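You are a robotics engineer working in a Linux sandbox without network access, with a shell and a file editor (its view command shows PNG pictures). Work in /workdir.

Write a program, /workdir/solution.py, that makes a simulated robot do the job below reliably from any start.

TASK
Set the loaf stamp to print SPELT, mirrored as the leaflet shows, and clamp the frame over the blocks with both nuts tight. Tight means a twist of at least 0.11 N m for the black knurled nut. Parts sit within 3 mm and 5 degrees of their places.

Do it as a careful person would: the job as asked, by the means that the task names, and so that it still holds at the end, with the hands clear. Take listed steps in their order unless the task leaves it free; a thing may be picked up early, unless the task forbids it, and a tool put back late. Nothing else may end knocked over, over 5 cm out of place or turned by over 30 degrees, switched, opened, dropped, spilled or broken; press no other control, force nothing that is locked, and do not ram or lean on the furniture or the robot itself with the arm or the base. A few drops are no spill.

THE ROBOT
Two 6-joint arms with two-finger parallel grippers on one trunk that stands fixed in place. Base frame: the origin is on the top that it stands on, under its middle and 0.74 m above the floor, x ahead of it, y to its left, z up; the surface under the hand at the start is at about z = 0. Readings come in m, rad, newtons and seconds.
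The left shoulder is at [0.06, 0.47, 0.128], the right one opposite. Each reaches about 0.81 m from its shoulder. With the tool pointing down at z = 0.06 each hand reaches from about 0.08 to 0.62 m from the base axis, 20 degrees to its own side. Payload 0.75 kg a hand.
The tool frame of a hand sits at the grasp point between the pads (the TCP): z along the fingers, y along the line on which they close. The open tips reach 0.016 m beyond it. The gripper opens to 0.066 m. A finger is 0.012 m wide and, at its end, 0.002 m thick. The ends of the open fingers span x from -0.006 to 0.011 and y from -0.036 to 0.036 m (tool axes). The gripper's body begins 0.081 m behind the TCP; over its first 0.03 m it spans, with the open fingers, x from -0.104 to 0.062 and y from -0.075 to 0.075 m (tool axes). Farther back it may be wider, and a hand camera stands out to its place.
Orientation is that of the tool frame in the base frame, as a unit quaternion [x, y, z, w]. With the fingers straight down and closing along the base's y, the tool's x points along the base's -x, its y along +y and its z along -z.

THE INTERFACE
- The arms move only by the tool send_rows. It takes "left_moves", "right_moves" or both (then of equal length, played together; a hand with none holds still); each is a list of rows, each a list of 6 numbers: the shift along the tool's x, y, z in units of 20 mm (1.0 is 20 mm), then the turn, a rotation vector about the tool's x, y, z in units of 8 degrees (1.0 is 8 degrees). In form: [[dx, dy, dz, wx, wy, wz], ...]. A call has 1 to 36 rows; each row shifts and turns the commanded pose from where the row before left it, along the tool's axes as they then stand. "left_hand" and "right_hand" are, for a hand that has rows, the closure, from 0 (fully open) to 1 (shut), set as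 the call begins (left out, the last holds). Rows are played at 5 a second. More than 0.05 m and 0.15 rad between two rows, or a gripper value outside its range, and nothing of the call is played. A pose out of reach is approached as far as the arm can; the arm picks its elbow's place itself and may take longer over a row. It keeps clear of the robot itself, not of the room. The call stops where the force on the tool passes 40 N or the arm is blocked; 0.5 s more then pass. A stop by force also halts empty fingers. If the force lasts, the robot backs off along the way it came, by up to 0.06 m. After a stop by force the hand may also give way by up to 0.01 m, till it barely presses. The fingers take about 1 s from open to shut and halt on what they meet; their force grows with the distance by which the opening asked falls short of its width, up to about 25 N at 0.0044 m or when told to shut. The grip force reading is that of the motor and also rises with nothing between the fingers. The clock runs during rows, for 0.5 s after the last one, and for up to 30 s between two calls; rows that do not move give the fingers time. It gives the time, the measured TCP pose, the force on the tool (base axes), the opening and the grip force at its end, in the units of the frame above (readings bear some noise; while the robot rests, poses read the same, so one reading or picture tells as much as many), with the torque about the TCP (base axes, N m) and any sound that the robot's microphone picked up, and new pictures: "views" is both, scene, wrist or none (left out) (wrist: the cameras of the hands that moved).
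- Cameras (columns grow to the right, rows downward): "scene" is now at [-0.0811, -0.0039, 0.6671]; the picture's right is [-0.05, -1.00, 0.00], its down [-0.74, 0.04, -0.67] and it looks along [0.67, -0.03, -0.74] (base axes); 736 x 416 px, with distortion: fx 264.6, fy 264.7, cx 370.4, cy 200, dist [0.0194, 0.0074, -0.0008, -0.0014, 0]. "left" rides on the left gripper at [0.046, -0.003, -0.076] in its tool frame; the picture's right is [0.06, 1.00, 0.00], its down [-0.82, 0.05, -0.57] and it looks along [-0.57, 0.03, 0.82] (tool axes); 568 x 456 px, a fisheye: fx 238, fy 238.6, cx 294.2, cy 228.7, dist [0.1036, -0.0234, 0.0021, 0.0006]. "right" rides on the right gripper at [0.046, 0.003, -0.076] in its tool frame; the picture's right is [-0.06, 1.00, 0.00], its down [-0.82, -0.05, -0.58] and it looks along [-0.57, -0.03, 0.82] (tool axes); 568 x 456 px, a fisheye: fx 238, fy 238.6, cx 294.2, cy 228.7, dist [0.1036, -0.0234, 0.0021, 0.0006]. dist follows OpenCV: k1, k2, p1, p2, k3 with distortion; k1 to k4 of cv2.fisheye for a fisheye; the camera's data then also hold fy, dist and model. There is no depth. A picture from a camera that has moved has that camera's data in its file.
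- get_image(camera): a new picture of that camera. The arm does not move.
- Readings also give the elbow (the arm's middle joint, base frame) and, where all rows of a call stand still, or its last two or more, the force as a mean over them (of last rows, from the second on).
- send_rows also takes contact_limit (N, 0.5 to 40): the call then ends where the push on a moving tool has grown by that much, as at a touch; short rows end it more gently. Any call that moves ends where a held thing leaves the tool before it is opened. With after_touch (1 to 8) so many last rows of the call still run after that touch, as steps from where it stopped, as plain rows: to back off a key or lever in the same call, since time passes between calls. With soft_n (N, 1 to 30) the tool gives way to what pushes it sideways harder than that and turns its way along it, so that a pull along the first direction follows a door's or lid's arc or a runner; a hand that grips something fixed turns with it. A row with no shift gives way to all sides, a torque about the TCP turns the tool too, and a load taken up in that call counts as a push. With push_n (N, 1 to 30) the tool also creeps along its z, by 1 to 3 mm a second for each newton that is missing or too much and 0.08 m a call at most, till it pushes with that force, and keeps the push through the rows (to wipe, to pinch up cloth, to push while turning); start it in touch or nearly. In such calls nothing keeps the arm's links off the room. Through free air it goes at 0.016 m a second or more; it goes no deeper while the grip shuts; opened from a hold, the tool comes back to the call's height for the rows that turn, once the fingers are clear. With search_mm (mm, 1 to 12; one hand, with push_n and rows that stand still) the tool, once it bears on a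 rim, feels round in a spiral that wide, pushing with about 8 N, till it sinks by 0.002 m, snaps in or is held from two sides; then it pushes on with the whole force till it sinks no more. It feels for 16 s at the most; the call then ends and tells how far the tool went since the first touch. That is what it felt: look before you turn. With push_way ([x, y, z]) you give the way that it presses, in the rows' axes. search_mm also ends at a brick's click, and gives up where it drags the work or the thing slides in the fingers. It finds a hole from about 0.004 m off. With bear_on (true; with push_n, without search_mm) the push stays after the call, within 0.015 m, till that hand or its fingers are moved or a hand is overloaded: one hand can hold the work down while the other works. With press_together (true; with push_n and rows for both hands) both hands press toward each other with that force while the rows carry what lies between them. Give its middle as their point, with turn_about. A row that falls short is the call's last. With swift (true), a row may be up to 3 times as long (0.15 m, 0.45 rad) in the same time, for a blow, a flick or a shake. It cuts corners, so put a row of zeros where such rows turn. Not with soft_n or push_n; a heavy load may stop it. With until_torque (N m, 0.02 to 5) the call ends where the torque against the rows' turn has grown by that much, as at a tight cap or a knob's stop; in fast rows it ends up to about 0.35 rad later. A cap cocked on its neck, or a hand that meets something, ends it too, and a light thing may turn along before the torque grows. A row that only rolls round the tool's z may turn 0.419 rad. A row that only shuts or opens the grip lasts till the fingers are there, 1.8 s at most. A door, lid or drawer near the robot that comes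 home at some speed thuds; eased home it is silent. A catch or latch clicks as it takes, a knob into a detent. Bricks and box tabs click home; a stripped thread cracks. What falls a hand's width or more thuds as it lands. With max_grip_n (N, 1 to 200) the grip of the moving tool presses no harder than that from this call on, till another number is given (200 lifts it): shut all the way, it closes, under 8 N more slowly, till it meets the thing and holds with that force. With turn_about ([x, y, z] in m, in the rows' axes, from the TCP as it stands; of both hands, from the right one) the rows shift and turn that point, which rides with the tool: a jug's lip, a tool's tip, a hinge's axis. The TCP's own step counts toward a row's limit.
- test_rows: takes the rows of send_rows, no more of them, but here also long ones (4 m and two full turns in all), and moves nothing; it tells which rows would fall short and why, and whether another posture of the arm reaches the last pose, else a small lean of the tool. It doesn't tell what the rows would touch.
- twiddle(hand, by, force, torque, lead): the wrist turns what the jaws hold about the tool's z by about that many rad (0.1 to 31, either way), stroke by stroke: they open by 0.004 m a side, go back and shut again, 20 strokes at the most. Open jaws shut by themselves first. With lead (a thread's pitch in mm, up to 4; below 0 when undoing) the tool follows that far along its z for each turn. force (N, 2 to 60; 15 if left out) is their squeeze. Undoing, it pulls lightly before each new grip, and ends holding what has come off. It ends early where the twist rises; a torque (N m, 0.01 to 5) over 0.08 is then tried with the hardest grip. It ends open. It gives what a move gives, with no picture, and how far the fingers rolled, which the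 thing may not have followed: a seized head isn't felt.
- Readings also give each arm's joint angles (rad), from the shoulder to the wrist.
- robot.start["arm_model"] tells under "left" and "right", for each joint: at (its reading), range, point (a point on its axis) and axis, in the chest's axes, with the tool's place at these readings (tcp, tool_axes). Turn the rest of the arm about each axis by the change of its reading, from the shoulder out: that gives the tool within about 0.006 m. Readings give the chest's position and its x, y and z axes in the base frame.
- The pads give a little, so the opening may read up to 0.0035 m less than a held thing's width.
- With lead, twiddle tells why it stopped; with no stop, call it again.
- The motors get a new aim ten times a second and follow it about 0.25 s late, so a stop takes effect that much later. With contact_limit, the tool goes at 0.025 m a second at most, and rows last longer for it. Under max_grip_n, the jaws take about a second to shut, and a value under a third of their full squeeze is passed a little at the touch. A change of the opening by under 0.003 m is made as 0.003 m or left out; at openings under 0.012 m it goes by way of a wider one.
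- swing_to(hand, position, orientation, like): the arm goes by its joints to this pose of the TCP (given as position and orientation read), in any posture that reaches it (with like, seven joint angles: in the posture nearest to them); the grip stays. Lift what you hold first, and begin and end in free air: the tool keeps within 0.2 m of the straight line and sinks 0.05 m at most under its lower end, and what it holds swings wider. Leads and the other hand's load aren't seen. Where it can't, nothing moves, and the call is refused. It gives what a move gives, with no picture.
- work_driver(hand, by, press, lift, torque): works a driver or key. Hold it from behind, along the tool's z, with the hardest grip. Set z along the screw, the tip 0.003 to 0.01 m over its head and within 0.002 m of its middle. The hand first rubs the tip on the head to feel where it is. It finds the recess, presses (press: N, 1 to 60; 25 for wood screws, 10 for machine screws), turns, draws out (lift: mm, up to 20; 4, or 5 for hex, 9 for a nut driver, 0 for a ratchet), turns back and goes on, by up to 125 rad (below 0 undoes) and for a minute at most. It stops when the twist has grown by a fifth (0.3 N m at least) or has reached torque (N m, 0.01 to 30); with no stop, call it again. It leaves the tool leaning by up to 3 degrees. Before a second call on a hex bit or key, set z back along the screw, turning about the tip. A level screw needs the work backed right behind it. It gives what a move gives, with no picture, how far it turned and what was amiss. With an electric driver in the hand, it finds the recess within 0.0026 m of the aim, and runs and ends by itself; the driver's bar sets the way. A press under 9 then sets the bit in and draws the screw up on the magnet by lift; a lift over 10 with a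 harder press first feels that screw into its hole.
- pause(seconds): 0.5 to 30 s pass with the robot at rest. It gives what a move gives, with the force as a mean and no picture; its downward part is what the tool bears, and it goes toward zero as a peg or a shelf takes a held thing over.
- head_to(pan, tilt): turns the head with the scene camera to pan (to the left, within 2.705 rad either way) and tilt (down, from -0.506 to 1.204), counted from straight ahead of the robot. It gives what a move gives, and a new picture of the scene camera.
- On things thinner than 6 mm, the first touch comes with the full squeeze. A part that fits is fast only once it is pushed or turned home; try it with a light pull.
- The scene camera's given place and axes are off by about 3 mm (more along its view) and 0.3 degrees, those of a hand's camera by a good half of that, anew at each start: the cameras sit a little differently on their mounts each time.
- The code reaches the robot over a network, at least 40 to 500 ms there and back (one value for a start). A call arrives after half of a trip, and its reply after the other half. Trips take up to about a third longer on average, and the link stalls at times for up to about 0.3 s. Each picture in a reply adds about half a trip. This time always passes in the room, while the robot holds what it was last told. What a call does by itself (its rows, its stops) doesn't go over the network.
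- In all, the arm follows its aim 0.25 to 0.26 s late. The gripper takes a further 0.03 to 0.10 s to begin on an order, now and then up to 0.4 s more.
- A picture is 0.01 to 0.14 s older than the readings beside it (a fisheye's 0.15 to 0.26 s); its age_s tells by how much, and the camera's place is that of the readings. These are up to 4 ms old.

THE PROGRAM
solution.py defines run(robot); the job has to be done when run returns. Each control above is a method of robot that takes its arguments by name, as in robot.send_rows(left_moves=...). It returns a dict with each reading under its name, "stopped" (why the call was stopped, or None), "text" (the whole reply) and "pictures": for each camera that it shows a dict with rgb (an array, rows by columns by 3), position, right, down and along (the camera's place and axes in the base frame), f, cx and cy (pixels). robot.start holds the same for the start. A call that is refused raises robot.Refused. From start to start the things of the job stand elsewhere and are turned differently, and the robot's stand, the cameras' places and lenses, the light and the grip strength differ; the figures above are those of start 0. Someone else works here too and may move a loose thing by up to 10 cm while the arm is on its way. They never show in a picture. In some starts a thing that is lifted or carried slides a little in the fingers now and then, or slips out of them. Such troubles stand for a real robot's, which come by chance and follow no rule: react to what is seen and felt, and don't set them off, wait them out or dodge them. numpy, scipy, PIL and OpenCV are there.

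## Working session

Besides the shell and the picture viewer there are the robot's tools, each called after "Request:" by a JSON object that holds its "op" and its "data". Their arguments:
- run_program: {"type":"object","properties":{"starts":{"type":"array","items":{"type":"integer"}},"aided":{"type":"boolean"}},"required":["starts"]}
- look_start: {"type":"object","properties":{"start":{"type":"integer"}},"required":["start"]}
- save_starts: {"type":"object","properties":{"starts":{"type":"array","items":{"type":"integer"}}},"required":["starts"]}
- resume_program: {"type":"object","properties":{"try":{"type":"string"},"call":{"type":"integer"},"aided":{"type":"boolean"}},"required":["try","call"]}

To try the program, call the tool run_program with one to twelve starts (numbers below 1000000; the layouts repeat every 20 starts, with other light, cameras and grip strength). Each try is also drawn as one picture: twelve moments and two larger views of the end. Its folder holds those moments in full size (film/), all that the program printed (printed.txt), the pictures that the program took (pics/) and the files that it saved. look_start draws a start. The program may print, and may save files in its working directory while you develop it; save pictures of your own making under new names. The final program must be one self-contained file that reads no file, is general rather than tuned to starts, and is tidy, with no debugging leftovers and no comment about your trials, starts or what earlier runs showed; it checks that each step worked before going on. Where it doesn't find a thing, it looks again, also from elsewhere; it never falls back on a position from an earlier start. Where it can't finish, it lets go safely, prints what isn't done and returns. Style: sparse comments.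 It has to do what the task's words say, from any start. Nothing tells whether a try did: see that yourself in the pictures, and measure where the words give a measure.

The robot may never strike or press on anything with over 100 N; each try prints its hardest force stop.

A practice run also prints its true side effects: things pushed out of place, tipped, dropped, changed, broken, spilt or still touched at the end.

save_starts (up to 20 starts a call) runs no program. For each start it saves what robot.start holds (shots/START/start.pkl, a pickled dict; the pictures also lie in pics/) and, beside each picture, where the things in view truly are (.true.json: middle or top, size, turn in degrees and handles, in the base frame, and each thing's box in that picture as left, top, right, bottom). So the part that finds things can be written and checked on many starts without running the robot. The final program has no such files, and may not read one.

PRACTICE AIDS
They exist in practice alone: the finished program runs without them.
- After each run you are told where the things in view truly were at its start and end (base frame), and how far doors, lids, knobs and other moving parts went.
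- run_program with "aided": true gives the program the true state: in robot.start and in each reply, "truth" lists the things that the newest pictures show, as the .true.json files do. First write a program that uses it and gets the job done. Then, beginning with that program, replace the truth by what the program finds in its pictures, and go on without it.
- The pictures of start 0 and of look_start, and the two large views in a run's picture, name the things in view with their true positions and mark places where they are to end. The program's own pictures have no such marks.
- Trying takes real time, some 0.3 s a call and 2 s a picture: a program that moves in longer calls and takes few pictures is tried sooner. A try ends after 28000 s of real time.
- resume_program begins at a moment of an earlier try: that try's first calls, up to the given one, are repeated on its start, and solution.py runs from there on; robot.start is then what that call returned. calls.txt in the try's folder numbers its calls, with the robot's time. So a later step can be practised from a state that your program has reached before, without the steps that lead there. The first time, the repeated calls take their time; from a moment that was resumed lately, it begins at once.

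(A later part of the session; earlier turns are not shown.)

```bash
cd /workdir && ls && wc -l src/*.py core.py
```

```text
__pycache__
bk.py
bk2.py
build.sh
cal3.py
ch2.py
ch3.py
chroma.py
core.py
dev.py
dev_solution.py
devmode.sh
droptest.py
ed.py
ex.py
exall.sh
exz.py
faulty.py
faulty2.py
final.sh
fing.py
fr.py
gains.py
geo.py
gl.py
good_v1.py
good_v2.py
harness.py
hid.pkl
hov.py
lf.py
mont.py
mv.py
nb.py
nb2.py
ov.py
pics
pl.py
plot.py
replay
rr.py
runs
sc.py
shots
show.sh
slips.py
solution.py
sp.py
src
src_v1
src_v2a
src_v2b
src_v2c
st.py
start0
t1.py
t2.py
t3.py
t4.py
v1.py
vis0.py
   105 src/a_geometry.py
   220 src/b_parts.py
   138 src/c_vision.py
   137 src/d_spot.py
   161 src/d_stray.py
   220 src/e_arm.py
   713 src/f_job.py
  1694 core.py
  3388 total
```

```bash
cd /workdir && cat src/f_job.py
```

```text
# ---------------------------------------------------------------- the job

TRAVEL_HEIGHT = 122 * MM
LEAST_LIFT = 110 * MM
STROKE = 70 * DEG
THREAD_START = 5.5 * MM
NUT_OPENING = 32 * MM
SNUG = 0.14  # N m at which the quick strokes end
TIGHT = 0.21  # N m over the wrist's friction, with a margin for the coarse reading

# Heights over a part's place: of the highest rim on which it may catch, at which it comes to rest,
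# and below which it counts as in.
RIMS = {'block': (POCKET_DEPTH, 0, 2 * MM), 'frame': (BLOCK_TOP + 2 * MM - POCKET_DEPTH, 0, 2 * MM),
        'nut': (STUD_TOP - FRAME_TOP, THREAD_START, 9 * MM)}
# How a held part may lie otherwise than it was gripped, and the reaches of the fit that measures it.
HELD_FITS = {'block': (np.multiply(spread(3, 3, 3, 1), [1, 0.25, 1, 0.33, 1, 1]), (8, 5, 3, 2, 2)),
             'frame': (np.multiply(spread(3, 3, 3, 1), [0.1, 0.25, 1, 0.33, 1, 1]), (8, 5, 3, 2, 2)),
             'nut': (spread(0.7, 3, 1, 0.01), (8, 5, 4, 4))}
NUDGES = np.array([(0, 0), (0, 0), (1.2, 0), (-1.2, 0), (0, 1), (0, -1), (2.2, 0), (-2.2, 0), (0, 0)]) * MM


class Grip:
    """One way to hold a thing: a spot in it (mm), the tool's turn and lean (degrees), and how far the tips pass it."""

    def __init__(self, width, spot, turn, lean, past=0.0, cost=0.0):
        self.width, self.spot, self.turn, self.lean, self.cost = width * MM, np.multiply(spot, MM), turn, lean, cost
        self.opening = min(self.width + 10 * MM, FULL_OPENING)
        self.points = hand_points(self.opening)
        self.tool = shift(*self.spot) @ spin(EZ, turn * DEG) @ spin(EY, -lean * DEG) @ DOWN @ shift(*EZ * past * MM - TIP)


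GRIPS = {
    'block': [Grip(24 if turn % 180 else 30, (0, 0, 23), turn, lean, past, cost=0.2 * (7 - past))
              for turn in (0, 180, 90, 270) for lean in (0, 10, 20, -15, 30, -30, 45, -45, 55, -55) for past in (7, 1)]
             + [Grip(width, (0, 0, height), turn + half, lean * sign, 3) for half in (0, 180) for sign in (-1, 1)
                for width, height, turn, leans in ((24, 20, 90, (70, 90, 110)), (24, 14, 90, (135, 145, 155)),
                                                   (30, 24, 0, (70, 90)), (38, 7, 0, (110, 135))) for lean in leans],
    'frame': [Grip(width, (along, across, 0.3 + 5 * np.sin(abs(lean) * DEG)), turn, lean, cost=np.hypot(along, across) / 8)
              for width, across in ((54, 0), (11, 21.4), (11, -21.4)) for along in (0, -12, 12, -30, 30)
              for turn in (0, 180) for lean in (0, 10, 15, 20, 25, 30, 35, -15, -30)]
             + [Grip(35.4, (along, 0, 2), turn, lean, cost=16)
                for along in (-115.3, 115.3) for turn in (90, 270) for lean in (0, 15, -15, 30, -30)],
    'nut': [Grip(26, (0, 0, 1.5 + 5 * np.sin(abs(lean) * DEG)), turn, lean, past=3 * (abs(lean) > 30))
            for turn in range(0, 360, 30) for lean in (0, 15, -15, 30, -30, 45, -45, 55, -55)],
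}

# How a block may lie on its way to standing upright: on an end or on a side.
LYING = [resting('block', spin(axis, angle * DEG)) for axis, angle in ((EX, 100), (EX, -100), (EY, 90), (EY, -90))]
RELAY_COST = 2.8


def sits(thing, place):
    """Whether the part lies at this place. The blocks fix a frame along the row, and its stud a nut."""
    d = inv(place) @ thing.pose
    if not -3 * MM < d[2, 3] < RIMS[thing.kind][2] + MM:
        return False
    if thing.kind == 'nut':
        return norm(d[:2, 3]) < 8 * MM and tilt_of(d) < 20 * DEG
    off, tilt = (abs(d[1, 3]), 1.5) if thing.kind == 'frame' else (norm(d[:2, 3]), 7)
    return off < 2.5 * MM and tilt_of(d) < tilt * DEG and abs(yaw_of(d)) < 5 * DEG


class Job:
    def __init__(self, robot):
        self.robot = robot
        self.arms = [Arm(robot, 'left'), Arm(robot, 'right')]
        self.board = self.leaflet = self.stock = None
        self.loose, self.parked, self.tight = [], set(), set()
        self.last_seen, self.prepared = {}, False
        self.asides = itertools.cycle((0, 10, -10, 20, -20))  # so that no second look is the same as the first

    # ---- what stands where

    def things(self, but=None):
        fitted = [part.at(self.stock.pose @ part.pose) for part in self.stock.parts.values()] if self.stock else []
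        return [t for t in [self.board, self.leaflet, self.stock] + self.loose + fitted if t and t is not but]

    def occluders(self, thing):
        return [t for t in self.things() if t.kind not in ('board', 'leaflet')
                and (t.kind != thing.kind or t.kind in ('block', 'nut') and gap(t.pose, thing.pose) > 15 * MM)]

    def room(self, tool, points, but=None):
        """How much room the hand keeps from everything, beyond what it should."""
        world = apply(tool, points[:, :3])
        near = [t for t in self.things(but) if t.kind not in ('block', 'nut') or gap(t.pose, tool) < 0.2]
        return (np.min([world[:, 2]] + [t.distance(world) for t in near], 0) - points[:, 3]).min()

    # ---- getting about

    def travel(self, arm, goal, picture=False):
        """Takes the hand up, across and down to the goal, with the other arm out of the way."""
        for other in self.arms:
            if other is not arm and not other.held:
                self.park(other)
        self.parked.discard(arm)
        return self.cross(arm, goal, picture)

    def cross(self, arm, goal, picture=False):
        tops = [apply(t.pose, hull_points(t.kind))[:, 2].max() + 0.045 for t in self.loose]
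        height = max([0.16 if self.last_seen and not arm.held else TRAVEL_HEIGHT] + tops)
        here, way = arm.tool(), []
        if gap(here, goal) > 0.012 or norm(rotvec(inv(here) @ goal)) > 0.2:
            for end in (here, goal):
                lifts = [shift(z=z) @ end for z in np.arange(height - end[2, 3], 0.008, -0.008)]
                way += [m for m in lifts if arm.joints_for(m) is not None][:1]
        return arm.move(*way, goal, picture=picture, opening=None if arm.held else FULL_OPENING)

    def park(self, arm):
        if arm not in self.parked:
            self.cross(arm, shift(0.25, 0.38 * arm.side, 0.19) @ DOWN)
            self.parked.add(arm)

    def stand_clear(self):
        for arm in self.arms:
            self.park(arm)

    def look(self, arm, point, distance, yaw=0.0, lean=0.0):
        """A picture of the point from the hand's camera, leaning as far as is needed; None if out of reach."""
        away = unit((point - arm.points[1]) * [1, 1, 0])
        for more in np.arange(0, 45, 5) * DEG:
            tool = (shift(*point) @ spin(np.cross(away, EZ), more) @ spin(EZ, yaw) @ spin(EY, -lean) @ DOWN
                    @ shift(-0.035, 0, -distance))
            if arm.reaches(tool) and self.room(tool, hand_points(FULL_OPENING)) > 5 * MM and tool[2, 3] > 0.1:
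                return self.travel(arm, tool, picture=True)
        return None

    def arm_at(self, point):
        return self.arms[int(point[1] < 0)]

    # ---- finding things

    def scene(self, tilt=0.95, pan=0.0):
        self.stand_clear()
        picture = self.robot.head_to(pan=pan, tilt=tilt)['pictures']['scene']
        return View(picture, camera_pose(picture))

    def scenes(self):
        return (self.scene(tilt, pan) for pan, tilt in ((0, 0.95), (0.25, 0.85), (-0.25, 0.85)))

    def find_furniture(self):
        for view in self.scenes():
            board, contrast = spot_outline(view, 'board', (0.38, 0, BOARD_TOP), (0.15, 0.3),
                                           np.arange(-116, -63, 2) * DEG)
            if contrast > 0.2:
                self.board = fit(board, [view], spread(10, 0.01, 0.01, 2), (3, 2, 2))[0]
                middle = apply(self.board.pose, [0, 0.2, -BOARD_TOP])
                leaflet, contrast = spot_outline(view, 'leaflet', middle, (0.05, 0.45),
                                                 yaw_of(self.board.pose) + np.arange(-20, 21, 2) * DEG)
                if contrast > 0.12:
                    self.leaflet = leaflet.at(leaflet.pose @ spin(EX, -28 * DEG))
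                if self.find_stock(view):
                    return
        raise Trouble('the board and the stock are not in sight')

    def find_stock(self, view):
        stock, contrast = spot_outline(view, 'stock', apply(self.board.pose, EZ * STOCK_HEIGHT), (0.16, 0.3),
                                       np.arange(-180, 0, 3) * DEG)
        stock = fit(stock, [view], spread(10, 0.01, 0.01, 3), (4, 4, 2))[0]
        if self.stock and self.stock.parts:
            mark = stock.pose[:3, 0] @ self.stock.pose[:3, 0]
        else:
            mark = triangle_contrast(view, stock)
        if contrast < 0.1 or abs(mark) < 0.25:
            return False
        place = stock.pose @ spin(EZ, np.pi * (mark < 0))
        if not self.stock or gap(place @ shift(STUD_X), self.stock.pose @ shift(STUD_X)) + gap(place, self.stock.pose) > 0.015:
            self.stock = (self.stock or stock).at(place)
        return True

    def see_stock(self, view, others=(), wobble=0.0):
        """Fits the stock in a hand's picture whose direction may be off by wobble; None if it isn't there."""
        others = self.occluders(self.stock) + list(others)
        turns = itertools.product((0, -wobble, wobble), repeat=2) if wobble else [(0, 0)]
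        starts = [view.camera @ pose(turn=(a, b, 0)) @ inv(view.camera) @ self.stock.pose for a, b in turns]
        loose, reaches = (spread(20, 10, 5, 6), (16, 12, 8, 5, 3, 2, 2)) if wobble else (spread(4, 2, 0.7, 2), (6, 4, 3, 2, 2))
        stock, share, count = max(
            (fit(self.stock.at(start), [view], loose, reaches, others) for start in starts), key=lambda f: f[1])
        dbg('stock', self, view, stock, share, count)  #dbg
        return stock if share > 0.5 and count > 40 else None

    def follow_stock(self, view, others=()):
        """Brings the stock's pose up to date from a hand's picture; gives it as seen."""
        stock = self.see_stock(view, others) or self.see_stock(view, others, 4 * DEG)
        if not stock or tilt_of(stock.pose) > 3 * DEG:
            raise Trouble('the stock is not where it was')
        self.stock.pose = levelled(stock.pose, self.stock.pose[2, 3])
        return stock.pose

    def calibrate(self, arm):
        """Learns the arm's errors from pictures of the stock taken in different postures."""
        row = self.stock.pose[:3, 0] * np.sign(self.stock.pose[1, 0]) * arm.side
        inward = np.arctan2(-row[1], -row[0])
        across = inward + arm.side * np.pi / 2
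        for out, distance, yaw, lean in ((0.08, 0.12, across, 0), (0.08, 0.1, across, 30), (0.11, 0.11, inward, 30),
                                         (0.04, 0.07, inward, 0), (0.06, 0.08, across + arm.side * 1.3, 0),
                                         (0.12, 0.08, across, -10), (0.09, 0.09, (inward + across) / 2, 15)):
            if len(arm.sightings) == 5:
                return
            view = self.look(arm, self.stock.pose[:3, 3] + row * out, distance, yaw, lean * DEG)
            stock = view and self.see_stock(view, wobble=3.5 * DEG / (1 + len(arm.sightings)))
            if stock:
                arm.learn(view, stock.pose, self.stock.pose)
        if len(arm.sightings) < 3:
            raise Trouble('the %s hand cannot make out the stock' % arm.hand)

    def remember(self, thing, score):
        thing.score = score
        rivals = [t for t in self.loose if t.kind == thing.kind
                  and (t.kind == 'frame' or norm(t.middle() - thing.middle()) < 18 * MM)]
        if all(t.score < score for t in rivals):
            self.loose = [t for t in self.loose if t not in rivals] + [thing]

    def forget(self, thing, lost=True):
        self.loose = [t for t in self.loose if t is not thing]
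        if lost:
            self.last_seen[thing.kind, thing.glyph] = thing.middle()

    def notice(self, view):
        """Takes note of the blocks and nuts that stand upright on the board."""
        for score, thing in spot_blocks(view, BOARD_TOP) + spot_nuts(view, BOARD_TOP):
            clear = all(t.distance(thing.middle()) > 9 * MM for t in self.things() if t.kind in ('stock', 'frame'))
            if clear and within(apply(inv(self.board.pose), thing.middle()), 0.42, 0.17):
                self.remember(thing, score)

    def look_down(self, point):
        view = self.look(self.arm_at(point), np.r_[point[:2], 0.042], 0.115, yaw_of(self.board.pose) + np.pi / 2, 10 * DEG)
        if view:
            self.notice(view)
        return view

    def examine(self, kind, point):
        """Looks at a spot from several sides for a part that may lie any way up."""
        over_stock = within(apply(inv(self.stock.pose), point), 0.16, 0.065)
        point = np.r_[point[:2], 0.065 if over_stock else 0.03]
        arms = sorted(self.arms, key=lambda arm: arm is not self.arm_at(point))
        aside = next(self.asides)
        views = (self.look(arm, point, 0.13 if kind == 'frame' else 0.09,
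                           np.arctan2(*(point - arm.points[1])[1::-1]) + (turn + aside) * DEG, lean * DEG) for arm in arms
                 for turn, lean in ((85, 40), (0, 45), (0, -10), (-85, 40), (-50, 20), (50, 20), (0, 15)))
        views = list(itertools.islice(filter(None, views), 4))
        thing = len(views) > 1 and spot_stray(views, kind, point, self.board, self.things(self.board))
        dbg('examined', self, kind, point, views, thing)  #dbg
        if thing:
            self.remember(thing, 1.0)

    def search(self, kind, start, enough):
        """Looks for parts of this kind at the start, if there is one, then all over the board and around it."""
        rounds = [apply(self.board.pose, grid(along, ahead, 0.03).reshape(-1, 3)) for along, ahead in (
            ((-0.28, -0.09, 0.09, 0.28), (-0.08, 0.04, 0.16)), ((-0.4, -0.2, 0, 0.2, 0.4), (-0.19, -0.03, 0.09, 0.22)))]
        tried = []
        for points in rounds if start is None else [[start]] + rounds:
            views = []
            for point in sorted(points, key=lambda p: p[1] if start is None else norm(p - start)):
                views.append(self.look_down(point))
                if enough():
                    return
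            spots = [spot for view in filter(None, views)
                     for spot in stray_spots(view, kind, self.board, self.things(self.board))]
            dbg('spots', [(round(float(s), 2), (p * 1e3).round()) for s, p in spots])  #dbg
            for _, spot in sorted(spots, key=lambda s: -s[0])[:5] + [(0, start)] * (len(points) == 1):
                if all(norm((spot - other)[:2]) > 0.03 for other in tried):
                    tried.append(spot)
                    self.examine(kind, spot)
                    if enough():
                        return

    def find(self, kind, glyph, count, near):
        """The handiest of the so many loose parts of this kind, or a fallen block that may be one of them."""
        def known(glyph):
            return [t for t in self.loose if t.kind == kind and t.glyph == glyph]

        def enough():
            return len(known(glyph)) >= count or glyph and known(None)
< truncated lines 275-417 >
...ool, speed=0.006, free=False)
        self.let_go(arm, arm.grip.opening)
        if thing.glyph or thing.kind != 'block':
            self.remember(thing.at(place), 0.9)

    def fetch(self, name, kind, glyph, count, goals, fits):
        """Gets the part into a hand that can put it at one of the goals; gives the arm and the goal.

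        A part that is found sitting at a goal stays there, and no arm is given.
        """
        for _ in range(6):
            places = [self.stock.pose @ goal for goal in goals]
            thing = self.find(kind, glyph, count, places[0][:3, 3])
            for goal, place in zip(goals, places):
                if thing.glyph == glyph and sits(thing, place):
                    self.forget(thing, lost=False)
                    self.stock.parts[name] = thing.at(goal)
                    return None, goal
            move = self.plan(thing, places, fits)
            if not move:
                self.forget(thing)
                break
            arm, grip, place, final = move
            dbg('plan', self, thing, arm, grip, place, final)  #dbg
            self.take(arm, thing, grip)
            if final:
                return arm, inv(self.stock.pose) @ place
            self.put_down(arm, place)
            self.last_seen[kind, glyph] = place[:3, 3]
        raise Trouble('the %s could not be brought within reach' % kind)

    def see_held(self, arm, view):
        """Measures how the thing lies in the fingers."""
        held = arm.held.at(view.tool @ arm.held.pose)
        blocks = [t for t in self.things() if t.kind == 'block']
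        if held.kind != 'frame':
            view = View(view.picture, view.camera, view.tool)
        free, reaches = HELD_FITS[held.kind]
        slid = [held.at(shift(z=-d * MM) @ held.pose) for d in (0, 4, 8)]
        seen, share, _ = max((fit(start, [view], free, reaches, blocks) for start in slid), key=lambda f: f[1])
        dbg('held', self, view, held, seen, share)  #dbg
        if likeness(view, seen) < 0.6 if held.kind == 'block' else share < 0.35:
            raise Trouble('the %s in the hand is not made out' % held.kind)
        arm.held = seen.at(inv(view.tool) @ seen.pose)
        return seen

    def aim(self, arm, view, goal):
        """Measures the held thing and the stock in one picture; gives the tool's pose that joins them."""
        self.check_hold(arm)
        return self.follow_stock(view, [self.see_held(arm, view)]) @ goal @ inv(arm.held.pose)

    def see_frame_end(self, arm, view):
        """The hand that holds the frame can't see how far along the row it is, so the other one looks."""
        other = self.arms[arm is self.arms[0]]
        frame = arm.held.at(view.tool @ arm.held.pose)
        stock = self.follow_stock(view, [frame])
        for side in filter(None, self.overviews(0.22 * other.side * np.sign(stock[1, 0]), other)):
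            seen = self.see_stock(side, [frame], 1.5 * DEG)
            if seen:
                start = frame.at(seen.pose @ inv(stock) @ frame.pose)
                found = fit(start, [side], [5 * MM] + spread(0.5, 0.5, 0.2, 0.2)[1:], (10, 7, 4, 2, 2))[0]
                dbg('side', self, side, start, found, seen)  #dbg
                if shows_end(side, found):
                    arm.held.pose = arm.held.pose @ shift((inv(start.pose) @ found.pose)[0, 3])
                    return

    def lower(self, arm, goal):
        """Brings the held part over its place and down; where it catches, it is lifted and aimed afresh."""
        rim, rest, inside = RIMS[arm.held.kind]
        for nudge in NUDGES:
            tool = self.stock.pose @ goal @ inv(arm.held.pose)
            tool = self.aim(arm, self.travel(arm, shift(z=0.044) @ tool, picture=True), goal)
            arm.settle(shift(z=0.04) @ tool, 2 * MM, 6 * MM)
            view = arm.move(shift(z=rim + 4 * MM) @ tool, speed=0.01, picture=True)
            if arm.held.kind == 'frame':
                self.see_frame_end(arm, view)
            if arm.held.kind != 'nut':
                tool = self.aim(arm, view, goal)
            aimed = shift(*self.stock.pose[:2, :2] @ nudge) @ tool
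            arm.settle(shift(z=rim + 3 * MM) @ aimed, 0.6 * MM)
            dbg('hover', self, arm, tool)  #dbg
            for height in sorted({max(rim - 14 * MM, rest - 2.5 * MM), rest - 2.5 * MM}, reverse=True):
                arm.move(shift(z=height) @ aimed, speed=0.004, free=False)
                dbg('hover', self, arm, tool)  #dbg
                if arm.miss(tool)[2] > (height + 4 * MM if height > rest else inside):
                    break
            else:
                return
            arm.move(shift(z=rim + 5 * MM) @ aimed, speed=0.006, free=False)
        raise Trouble('the %s does not go into its place' % arm.held.kind)

    def confirm(self, names, views):
        """Makes sure that these parts sit at their places, and gives the height of the last over its own.

        A part that no view shows there counts as lost.
        """
        for view in filter(None, views):
            stock = self.see_stock(view)
            for name in list(names) if stock else ():
                part = self.stock.parts[name]
                seen = self.see(part.at(stock.pose @ part.pose), view)
                dbg('seated', self, name, seen, stock.pose @ part.pose)  #dbg
                if seen and sits(seen, stock.pose @ part.pose):
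                    names.remove(name)
                    if not names:
                        return (inv(stock.pose @ part.pose) @ seen.pose)[2, 3]
        for part in map(self.stock.parts.pop, names):
            self.forget(part.at(self.stock.pose @ part.pose))
        raise Trouble('the %s does not sit right' % part.kind)

    def overviews(self, along=0.0, arm=None):
        """Pictures of the row from its near side and from above."""
        point = apply(self.stock.pose, EX * along)
        across = np.arctan2(*self.stock.pose[1::-1, 1] * np.sign(self.stock.pose[0, 1]))
        return (self.look(arm or self.arm_at(point), point, 0.1, across, lean * DEG) for lean in (30, 0))

    def release(self, arm, name, goal):
        self.stock.parts[name] = arm.held.at(goal)
        view = self.let_go(arm, arm.grip.opening, picture=True)
        self.confirm([name], itertools.chain([view], self.overviews(goal[0, 3])))

    # ---- the steps

    def prepare(self):
        if not self.stock:
            self.find_furniture()
        for arm in self.arms:
            self.calibrate(arm)
            for point in apply(self.board.pose, grid([-0.28 * arm.side], (-0.07, 0.04, 0.15), 0.03)[:, 0]):
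                self.look_down(point)
        beyond = self.stock.pose[:3, 3] + self.board.pose[:3, 1] * 0.12
        self.search('frame', beyond, lambda: any(t.kind == 'frame' for t in self.loose))
        self.prepared = True
        dbg('survey', self)  #dbg

    def set_block(self, k, glyph):
        goals = [shift(k * PITCH, 0, -POCKET_DEPTH) @ spin(EZ, turn) for turn in (0, np.pi)[:1 + (glyph == 'S')]]
        count = sum(g == glyph and pocket not in self.stock.parts for pocket, g in SETTING)
        arm, goal = self.fetch(k, 'block', glyph, count, goals,
                               lambda _, grip, __: grip.turn % 180 == 0 and 0 <= grip.lean <= 30)
        if arm:
            self.lower(arm, goal)
            self.release(arm, k, goal)

    def set_frame(self):
        if ('frame', None) not in self.last_seen:
            self.confirm([k for k, _ in SETTING], self.overviews())
        arm, goal = self.fetch('frame', 'frame', None, 1, [shift(), spin(EZ, np.pi)], lambda *_: True)
        if arm:
            self.lower(arm, goal)
            self.release(arm, 'frame', goal)

    def suits_stud(self, arm, tool):
        """Upright, the fingers across the row and clear of the blocks, the wrist free to turn."""
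        along = tool[:3, 0] @ self.stock.pose[:3, 0]
        q = arm.joints_for(tool) if abs(along) > 0.99 and tool[2, 2] < -0.99 else None
        return q is not None and abs(q[5]) < arm.limits[5, 1] - STROKE

    def set_nut(self, end):
        name, seat = ('nut', end), shift(end * STUD_X, 0, FRAME_TOP)
        if name not in self.stock.parts:
            arm, goal = self.fetch(name, 'nut', None, 2 - len(self.tight),
                                   [seat @ spin(EZ, turn * DEG) for turn in range(0, 360, 30)],
                                   lambda arm, _, tool: self.suits_stud(arm, tool))
            if arm:
                self.lower(arm, goal)
                arm.roll(STROKE / 2, 0.12)
                self.stock.parts[name], arm.held = arm.held.at(goal), None
                arm.roll(-STROKE / 2, 0.3, wait=3, opening=NUT_OPENING)
        self.tighten(*self.straddle(end))
        if self.confirm([name], self.overviews(end * STUD_X)) > 2 * MM:
            raise Trouble('the nut is not down on the frame')
        self.tight.add(end)

    def straddle(self, end):
        """Brings open fingers down on both sides of the nut on this stud."""
        def tool_at(stock, turn):
            return stock @ shift(end * STUD_X, 0, FRAME_TOP + 5 * MM) @ spin(EZ, turn) @ DOWN @ shift(z=-TIP[2])

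        ways = [(arm, turn) for arm in self.arms for turn in (0, np.pi)
                if self.suits_stud(arm, tool_at(self.stock.pose, turn))
                and arm.reaches(shift(z=0.04) @ tool_at(self.stock.pose, turn))]
        if not ways:
            raise Trouble('the nut cannot be reached')
        arm, turn = min(ways, key=lambda way: way[0] in self.parked)
        view = self.travel(arm, shift(z=0.04) @ tool_at(self.stock.pose, turn), picture=True)
        stock = self.follow_stock(view)
        self.confirm([('nut', end)], itertools.chain([view], self.overviews(end * STUD_X)))
        tool = tool_at(stock, turn)
        if gap(arm.tool(), tool) > 0.012:
            self.travel(arm, shift(z=0.04) @ tool)
        self.reach_down(arm, tool, NUT_OPENING + 4 * MM, 0.8 * MM)
        return arm, tool

    def tighten(self, arm, tool):
        """Runs the nut down in short strokes that keep the fingers off the blocks, then draws it tight."""
        frictions, snug = [0.05], False
        for _ in range(55):
            if snug or norm(arm.miss(tool) * [1, 1, 0.6]) > 2 * MM:
                arm.fingers(NUT_OPENING)
                arm.settle(tool @ spin(EZ, yaw_of(inv(tool) @ arm.tool())), 1.2 * MM, 2.5 * MM)
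            arm.roll(-STROKE / 2 - yaw_of(inv(tool) @ arm.tool()), 0.4, wait=3, opening=NUT_OPENING)
            if snug and self.draw_tight(arm, np.median(frictions)):
                self.let_go(arm, NUT_OPENING)
                return
            snug = not snug and not arm.roll(STROKE, 0.14, wait=4, opening=0, until_torque=SNUG)
            dbg('stroke', self, arm, tool)  #dbg
            if abs(arm.width - 2 * NUT_RADIUS) > 3 * MM:
                raise Trouble('the fingers missed the nut')
            if not snug:
                frictions.append(arm.torque())
        raise Trouble('the nut does not get tight')

    def draw_tight(self, arm, friction):
        """One slow stroke, which ends as soon as two readings at rest show the twist."""
        arm.fingers(0)
        twists = [0.0]
        for _ in range(24):
            if not arm.roll(STROKE / 24, 0.1, rest=2):
                break
            twists.append(arm.torque() - friction)
            if np.mean(twists[-2:]) > TIGHT or twists[-1] > TIGHT + 0.1:
                dbg('twists', friction, np.round(np.array(twists) * 100))  #dbg
                return True
        dbg('twists', friction, np.round(np.array(twists) * 100))  #dbg
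        return False

    # ---- the whole

    def recover(self, failures):
        """Frees the hands; after several failures the stock is looked for anew."""
        for arm in self.arms:
            try:
                self.check_hold(arm)
                if arm.held:
                    self.set_aside(arm)
            except Trouble as trouble:
                print(trouble)
            if arm.held:
                self.forget(arm.held.at(arm.tool() @ arm.held.pose))
            if arm.held or failures and arm.tool()[2, 3] < 0.1:
                self.let_go(arm, min(max(arm.width + 4 * MM, 32 * MM), FULL_OPENING))
        if failures > 1 and self.stock:
            self.find_stock(self.scene())

    def set_aside(self, arm):
        """Puts the held thing back on the board. A nut over its stud goes down there: its thread may have caught."""
        def suits(place):
            return (self.effort(arm, arm.grip, place, thing) is not None
                    and self.room(place @ arm.grip.tool, arm.grip.points) > -MM)

        thing = arm.held.at(arm.tool() @ arm.held.pose)
        local = apply(inv(self.stock.pose), thing.pose[:3, 3])
        if thing.kind == 'nut' and norm(np.abs(local[:2]) - [STUD_X, 0]) < 10 * MM:
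            self.put_down(arm, shift(z=FRAME_TOP + THREAD_START + 2 * MM - local[2]) @ thing.pose)
        elif self.stock.distance(thing.pose[:3, 3]) > MM:
            turns = [spin(EZ, yaw_of(thing.pose) + turn * DEG) for turn in (0, 30, -30, 90, -90)]
            places = (place for turn in turns for place in self.free_places(thing, turn, thing.pose[:2, 3]))
            self.put_down(arm, next(filter(suits, places), arm.taken_at))

    def steps_left(self):
        parts = self.stock.parts if self.stock else {}
        steps = [('finding the parts', self.prepared, self.prepare)]
        steps += [('the %s block in pocket %d' % (glyph, k + 4), k in parts, functools.partial(self.set_block, k, glyph))
                  for k, glyph in SETTING]
        steps += [('the frame', 'frame' in parts, self.set_frame)]
        steps += [('the %s nut' % which, end in self.tight, functools.partial(self.set_nut, end))
                  for which, end in (('first', 1), ('second', -1))]
        return [(name, step) for name, done, step in steps if not done]

    def attempt(self, step, failures):
        """Tries a step and gives what it adds to the count of failures."""
        try:
            self.recover(failures)
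            step()
            return 0
        except (Trouble, self.robot.Refused) as trouble:
            print(trouble)
            return 4 if isinstance(trouble, Blocked) else 1

    def work(self):
        failures = collections.Counter()
        while self.steps_left() and max(failures.values(), default=0) < 10:
            name, step = self.steps_left()[0]
            before = failures[name]  #dbg
            failures[name] += self.attempt(step, failures[name])
            if failures[name] == before:  #dbg
                dbg('checkpoint', self, str(len(self.steps_left())))  #dbg
        for _ in range(2):
            if not self.attempt(self.stand_clear, bool(self.steps_left())):
                break
        left = [name for name, _ in self.steps_left()]
        print('Not done: ' + ', '.join(left) if left else 'The stamp is set and clamped.')


def run(robot):
    Job(robot).work()
```

```bash
cd /workdir && sed -n 270,425p src/f_job.py
```

```text
        def known(glyph):
            return [t for t in self.loose if t.kind == kind and t.glyph == glyph]

        def enough():
            return len(known(glyph)) >= count or glyph and known(None)

        if not enough():
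            self.search(kind, self.last_seen.get((kind, glyph)), enough)
        choice = known(glyph) if len(known(glyph)) >= count else known(None) or known(glyph)
        if not choice:
            raise Trouble('the %s is not in sight' % (glyph + ' block' if glyph else kind))
        self.last_seen.pop((kind, glyph), None)
        return min(choice, key=lambda t: norm(t.middle() - near) - (t.score > 0.85))

    # ---- taking and putting

    def effort(self, arm, grip, place, thing):
        """What it costs to hold the thing at this place with this grip; None if it can't be done."""
        tool = place @ grip.tool
        if tool[2, 2] > -0.45 or abs(tool[2, 1]) > 0.72:
            return None
        if not (arm.reaches(tool) and arm.reaches(shift(z=max(LEAST_LIFT - tool[2, 3], 0.02)) @ tool)):
            return None
        room = self.room(tool, grip.points, thing)
        return None if room < -4 * MM else max(0, -room) / MM * 2.5 + tilt_of(DOWN @ tool) / (20 * DEG) + grip.cost / 2

    def holds(self, thing, place, ways):
        """Those of the ways, each an arm and a grip, in which the thing can be held at this place, with their costs."""
        costs = {way: self.effort(*way, place, thing) for way in ways}
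        return {way: cost for way, cost in costs.items() if cost is not None}

    def free_places(self, thing, turn, near):
        """Places on the board with room for the thing when it is turned so, the nearest first."""
        cells = apply(self.board.pose, grid(np.arange(-0.36, 0.37, 0.02), np.arange(-0.135, 0.14, 0.02)).reshape(-1, 3))
        points = apply(turn, hull_points(thing.kind)[::3]) + cells[:, None]
        room = np.min([t.distance(points) for t in self.things(thing) if t is not self.board], (0, 2))
        cells = cells[(room > 25 * MM) & within(apply(inv(self.board.pose), points), 0.405, 0.16).all(1)]
        return [shift(*cell) @ turn for cell in cells[np.argsort(norm(cells[:, :2] - near))]]

    def stopovers(self, thing, rests):
        turns = [spin(EZ, yaw_of(self.board.pose) + a * DEG) @ rest for rest in rests for a in range(0, 360, 45)]
        return [place for turn in turns for y in (0, 0.18, -0.18) for place in self.free_places(thing, turn, (0.26, y))[:1]]

    def plan(self, thing, goals, fits):
        """The arm, grip and place of the next move, and whether that place is a goal; None if there is no way."""
        def cheapest(takes, puts):
            moves = [(takes[way] + cost + self.preference(thing, way[1], place), *way, place)
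                     for place, holds in puts for way, cost in holds.items() if way in takes]
            return min(moves, key=lambda move: move[0], default=(np.inf,))

        def relay(takes):
            return cheapest(takes, [(place, {way: cost + rest + RELAY_COST
                                             for way, cost in self.holds(thing, place, takes).items()})
                                    for place, rest in onward if rest < np.inf])

        ways = list(itertools.product(self.arms, GRIPS[thing.kind]))
        takes = self.holds(thing, thing.pose, ways)
        puts = [(goal, self.holds(thing, goal, [w for w in ways if fits(*w, goal @ w[1].tool)])) for goal in goals]
        last = {way: cost for _, holds in puts for way, cost in holds.items()}
        if not takes or not last:
            return None
        direct = cheapest(takes, puts if thing.glyph or thing.kind != 'block' else [])
        if direct[0] < min(takes.values()) + min(last.values()) + RELAY_COST:
            return *direct[1:], True
        onward = [(place, cheapest(self.holds(thing, place, last), puts)[0]) for place in self.stopovers(thing, [shift()])]
        best = min(direct, relay(takes), key=lambda move: move[0])
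        if best[0] < np.inf:
            return *best[1:], best is direct
        firsts = [cheapest(takes, [(place, self.holds(thing, place, takes))])
                  for place in self.stopovers(thing, LYING if thing.kind == 'block' else [])]
        for first in sorted(firsts, key=lambda move: move[0]):
            if first[0] < np.inf and relay(self.holds(thing, first[3], ways))[0] < 30:
                return *first[1:], False
        return None

    def preference(self, thing, grip, place):
        """A little is added for turning on the way, and where the camera would look away from the stock."""
        tool = place @ grip.tool
        return (0.1 * abs(yaw_of(inv(thing.pose) @ place))
                + 0.3 * (tool[:2, 0] @ (self.stock.pose[:2, 3] - tool[:2, 3]) > 0))

    def see(self, thing, view):
        """Fits a thing where it is believed to lie; None if it isn't there."""
        others = self.occluders(thing)
        if thing.kind == 'block':
            seen, share, _ = fit(thing, [view], spread(6, 3, 3, 8) if thing.glyph else spread(2, 2, 2, 2),
                                 (7, 4, 3, 2, 2), others)
            good = likeness(view, seen) > 0.75 if thing.glyph else share > 0.45
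        elif thing.kind == 'nut':
            if tilt_of(thing.pose) > 5 * DEG:
                free = spread(2, 2, 1, 0.01)
            elif self.stock.distance(thing.middle()) < 2 * MM:
                free = spread(0.4, 5, 0.01, 0.01)
            else:
                free = spread(8, 0.1, 0.01, 0.01)
            seen, share, _ = fit(thing, [view], free, (10, 6, 4, 4), others)
            good = share > 0.5 and is_black(view, seen)
        else:
            seen, share, _ = fit(thing, [view], spread(3, 1.5, 0.5, 2), (9, 6, 4, 2, 2), others)
            good = share > 0.6
        dbg('see', self, view, seen, share, good)  #dbg
        return seen if good else None

    def take(self, arm, thing, grip):
        """Looks at the thing from close above and grips it."""
        view = self.travel(arm, shift(z=0.055) @ thing.pose @ grip.tool, picture=True)
        seen = self.see(thing, view)
        self.forget(thing)
        if not seen or gap(seen.pose, thing.pose) > 0.01 or thing.kind == 'frame' and not shows_end(view, seen):
            self.notice(view)
            raise Trouble('the %s is not where it was' % thing.kind)
        thing.pose = levelled(seen.pose) if tilt_of(seen.pose) < 2 * DEG else seen.pose
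        self.reach_down(arm, thing.pose @ grip.tool, grip.opening)
        arm.fingers(0)
        dbg('grip', self, arm, thing, thing.pose @ grip.tool)  #dbg
        if not -4 * MM < arm.width - grip.width < 2 * MM:
            self.let_go(arm, grip.opening)
            raise Trouble('the fingers missed the %s' % thing.kind)
        del self.last_seen[thing.kind, thing.glyph]
        arm.held, arm.grip, arm.taken_at = thing.at(inv(arm.tool()) @ thing.pose), grip, thing.pose
        arm.held.pose[1, 3] -= apply(arm.held.pose, grip.spot)[1]

    def reach_down(self, arm, tool, opening, within=1.2 * MM):
        """Brings the open fingers to the pose along their own direction."""
        above = tool @ shift(z=-0.024)
        arm.move(above, opening=opening)
        arm.settle(above, 2 * MM, 4 * MM)
        arm.move(tool, speed=0.012, free=False)
        if arm.miss(tool)[2] > 7 * MM:
            raise Trouble('something is under the fingers')
        arm.settle(tool, within, 1.2 * MM)

    def let_go(self, arm, opening, picture=False):
        arm.fingers(opening)
        arm.held = None
        return arm.move(shift(z=0.04) @ arm.tool(), speed=0.015, picture=picture)

    def check_hold(self, arm):
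        if arm.held and arm.width < arm.grip.width - 8 * MM:
            thing, arm.held = arm.held, None
            self.forget(thing.at(arm.tool() @ thing.pose))
            raise Trouble('the %s slipped from the fingers' % thing.kind)

    def put_down(self, arm, place):
        thing, tool = arm.held, place @ inv(arm.held.pose)
        self.travel(arm, shift(z=0.012) @ tool)
        self.check_hold(arm)
        arm.move(shift(z=-1.5 * MM) @ tool, speed=0.006, free=False)
        self.let_go(arm, arm.grip.opening)
        if thing.glyph or thing.kind != 'block':
            self.remember(thing.at(place), 0.9)

    def fetch(self, name, kind, glyph, count, goals, fits):
        """Gets the part into a hand that can put it at one of the goals; gives the arm and the goal.

        A part that is found sitting at a goal stays there, and no arm is given.
```

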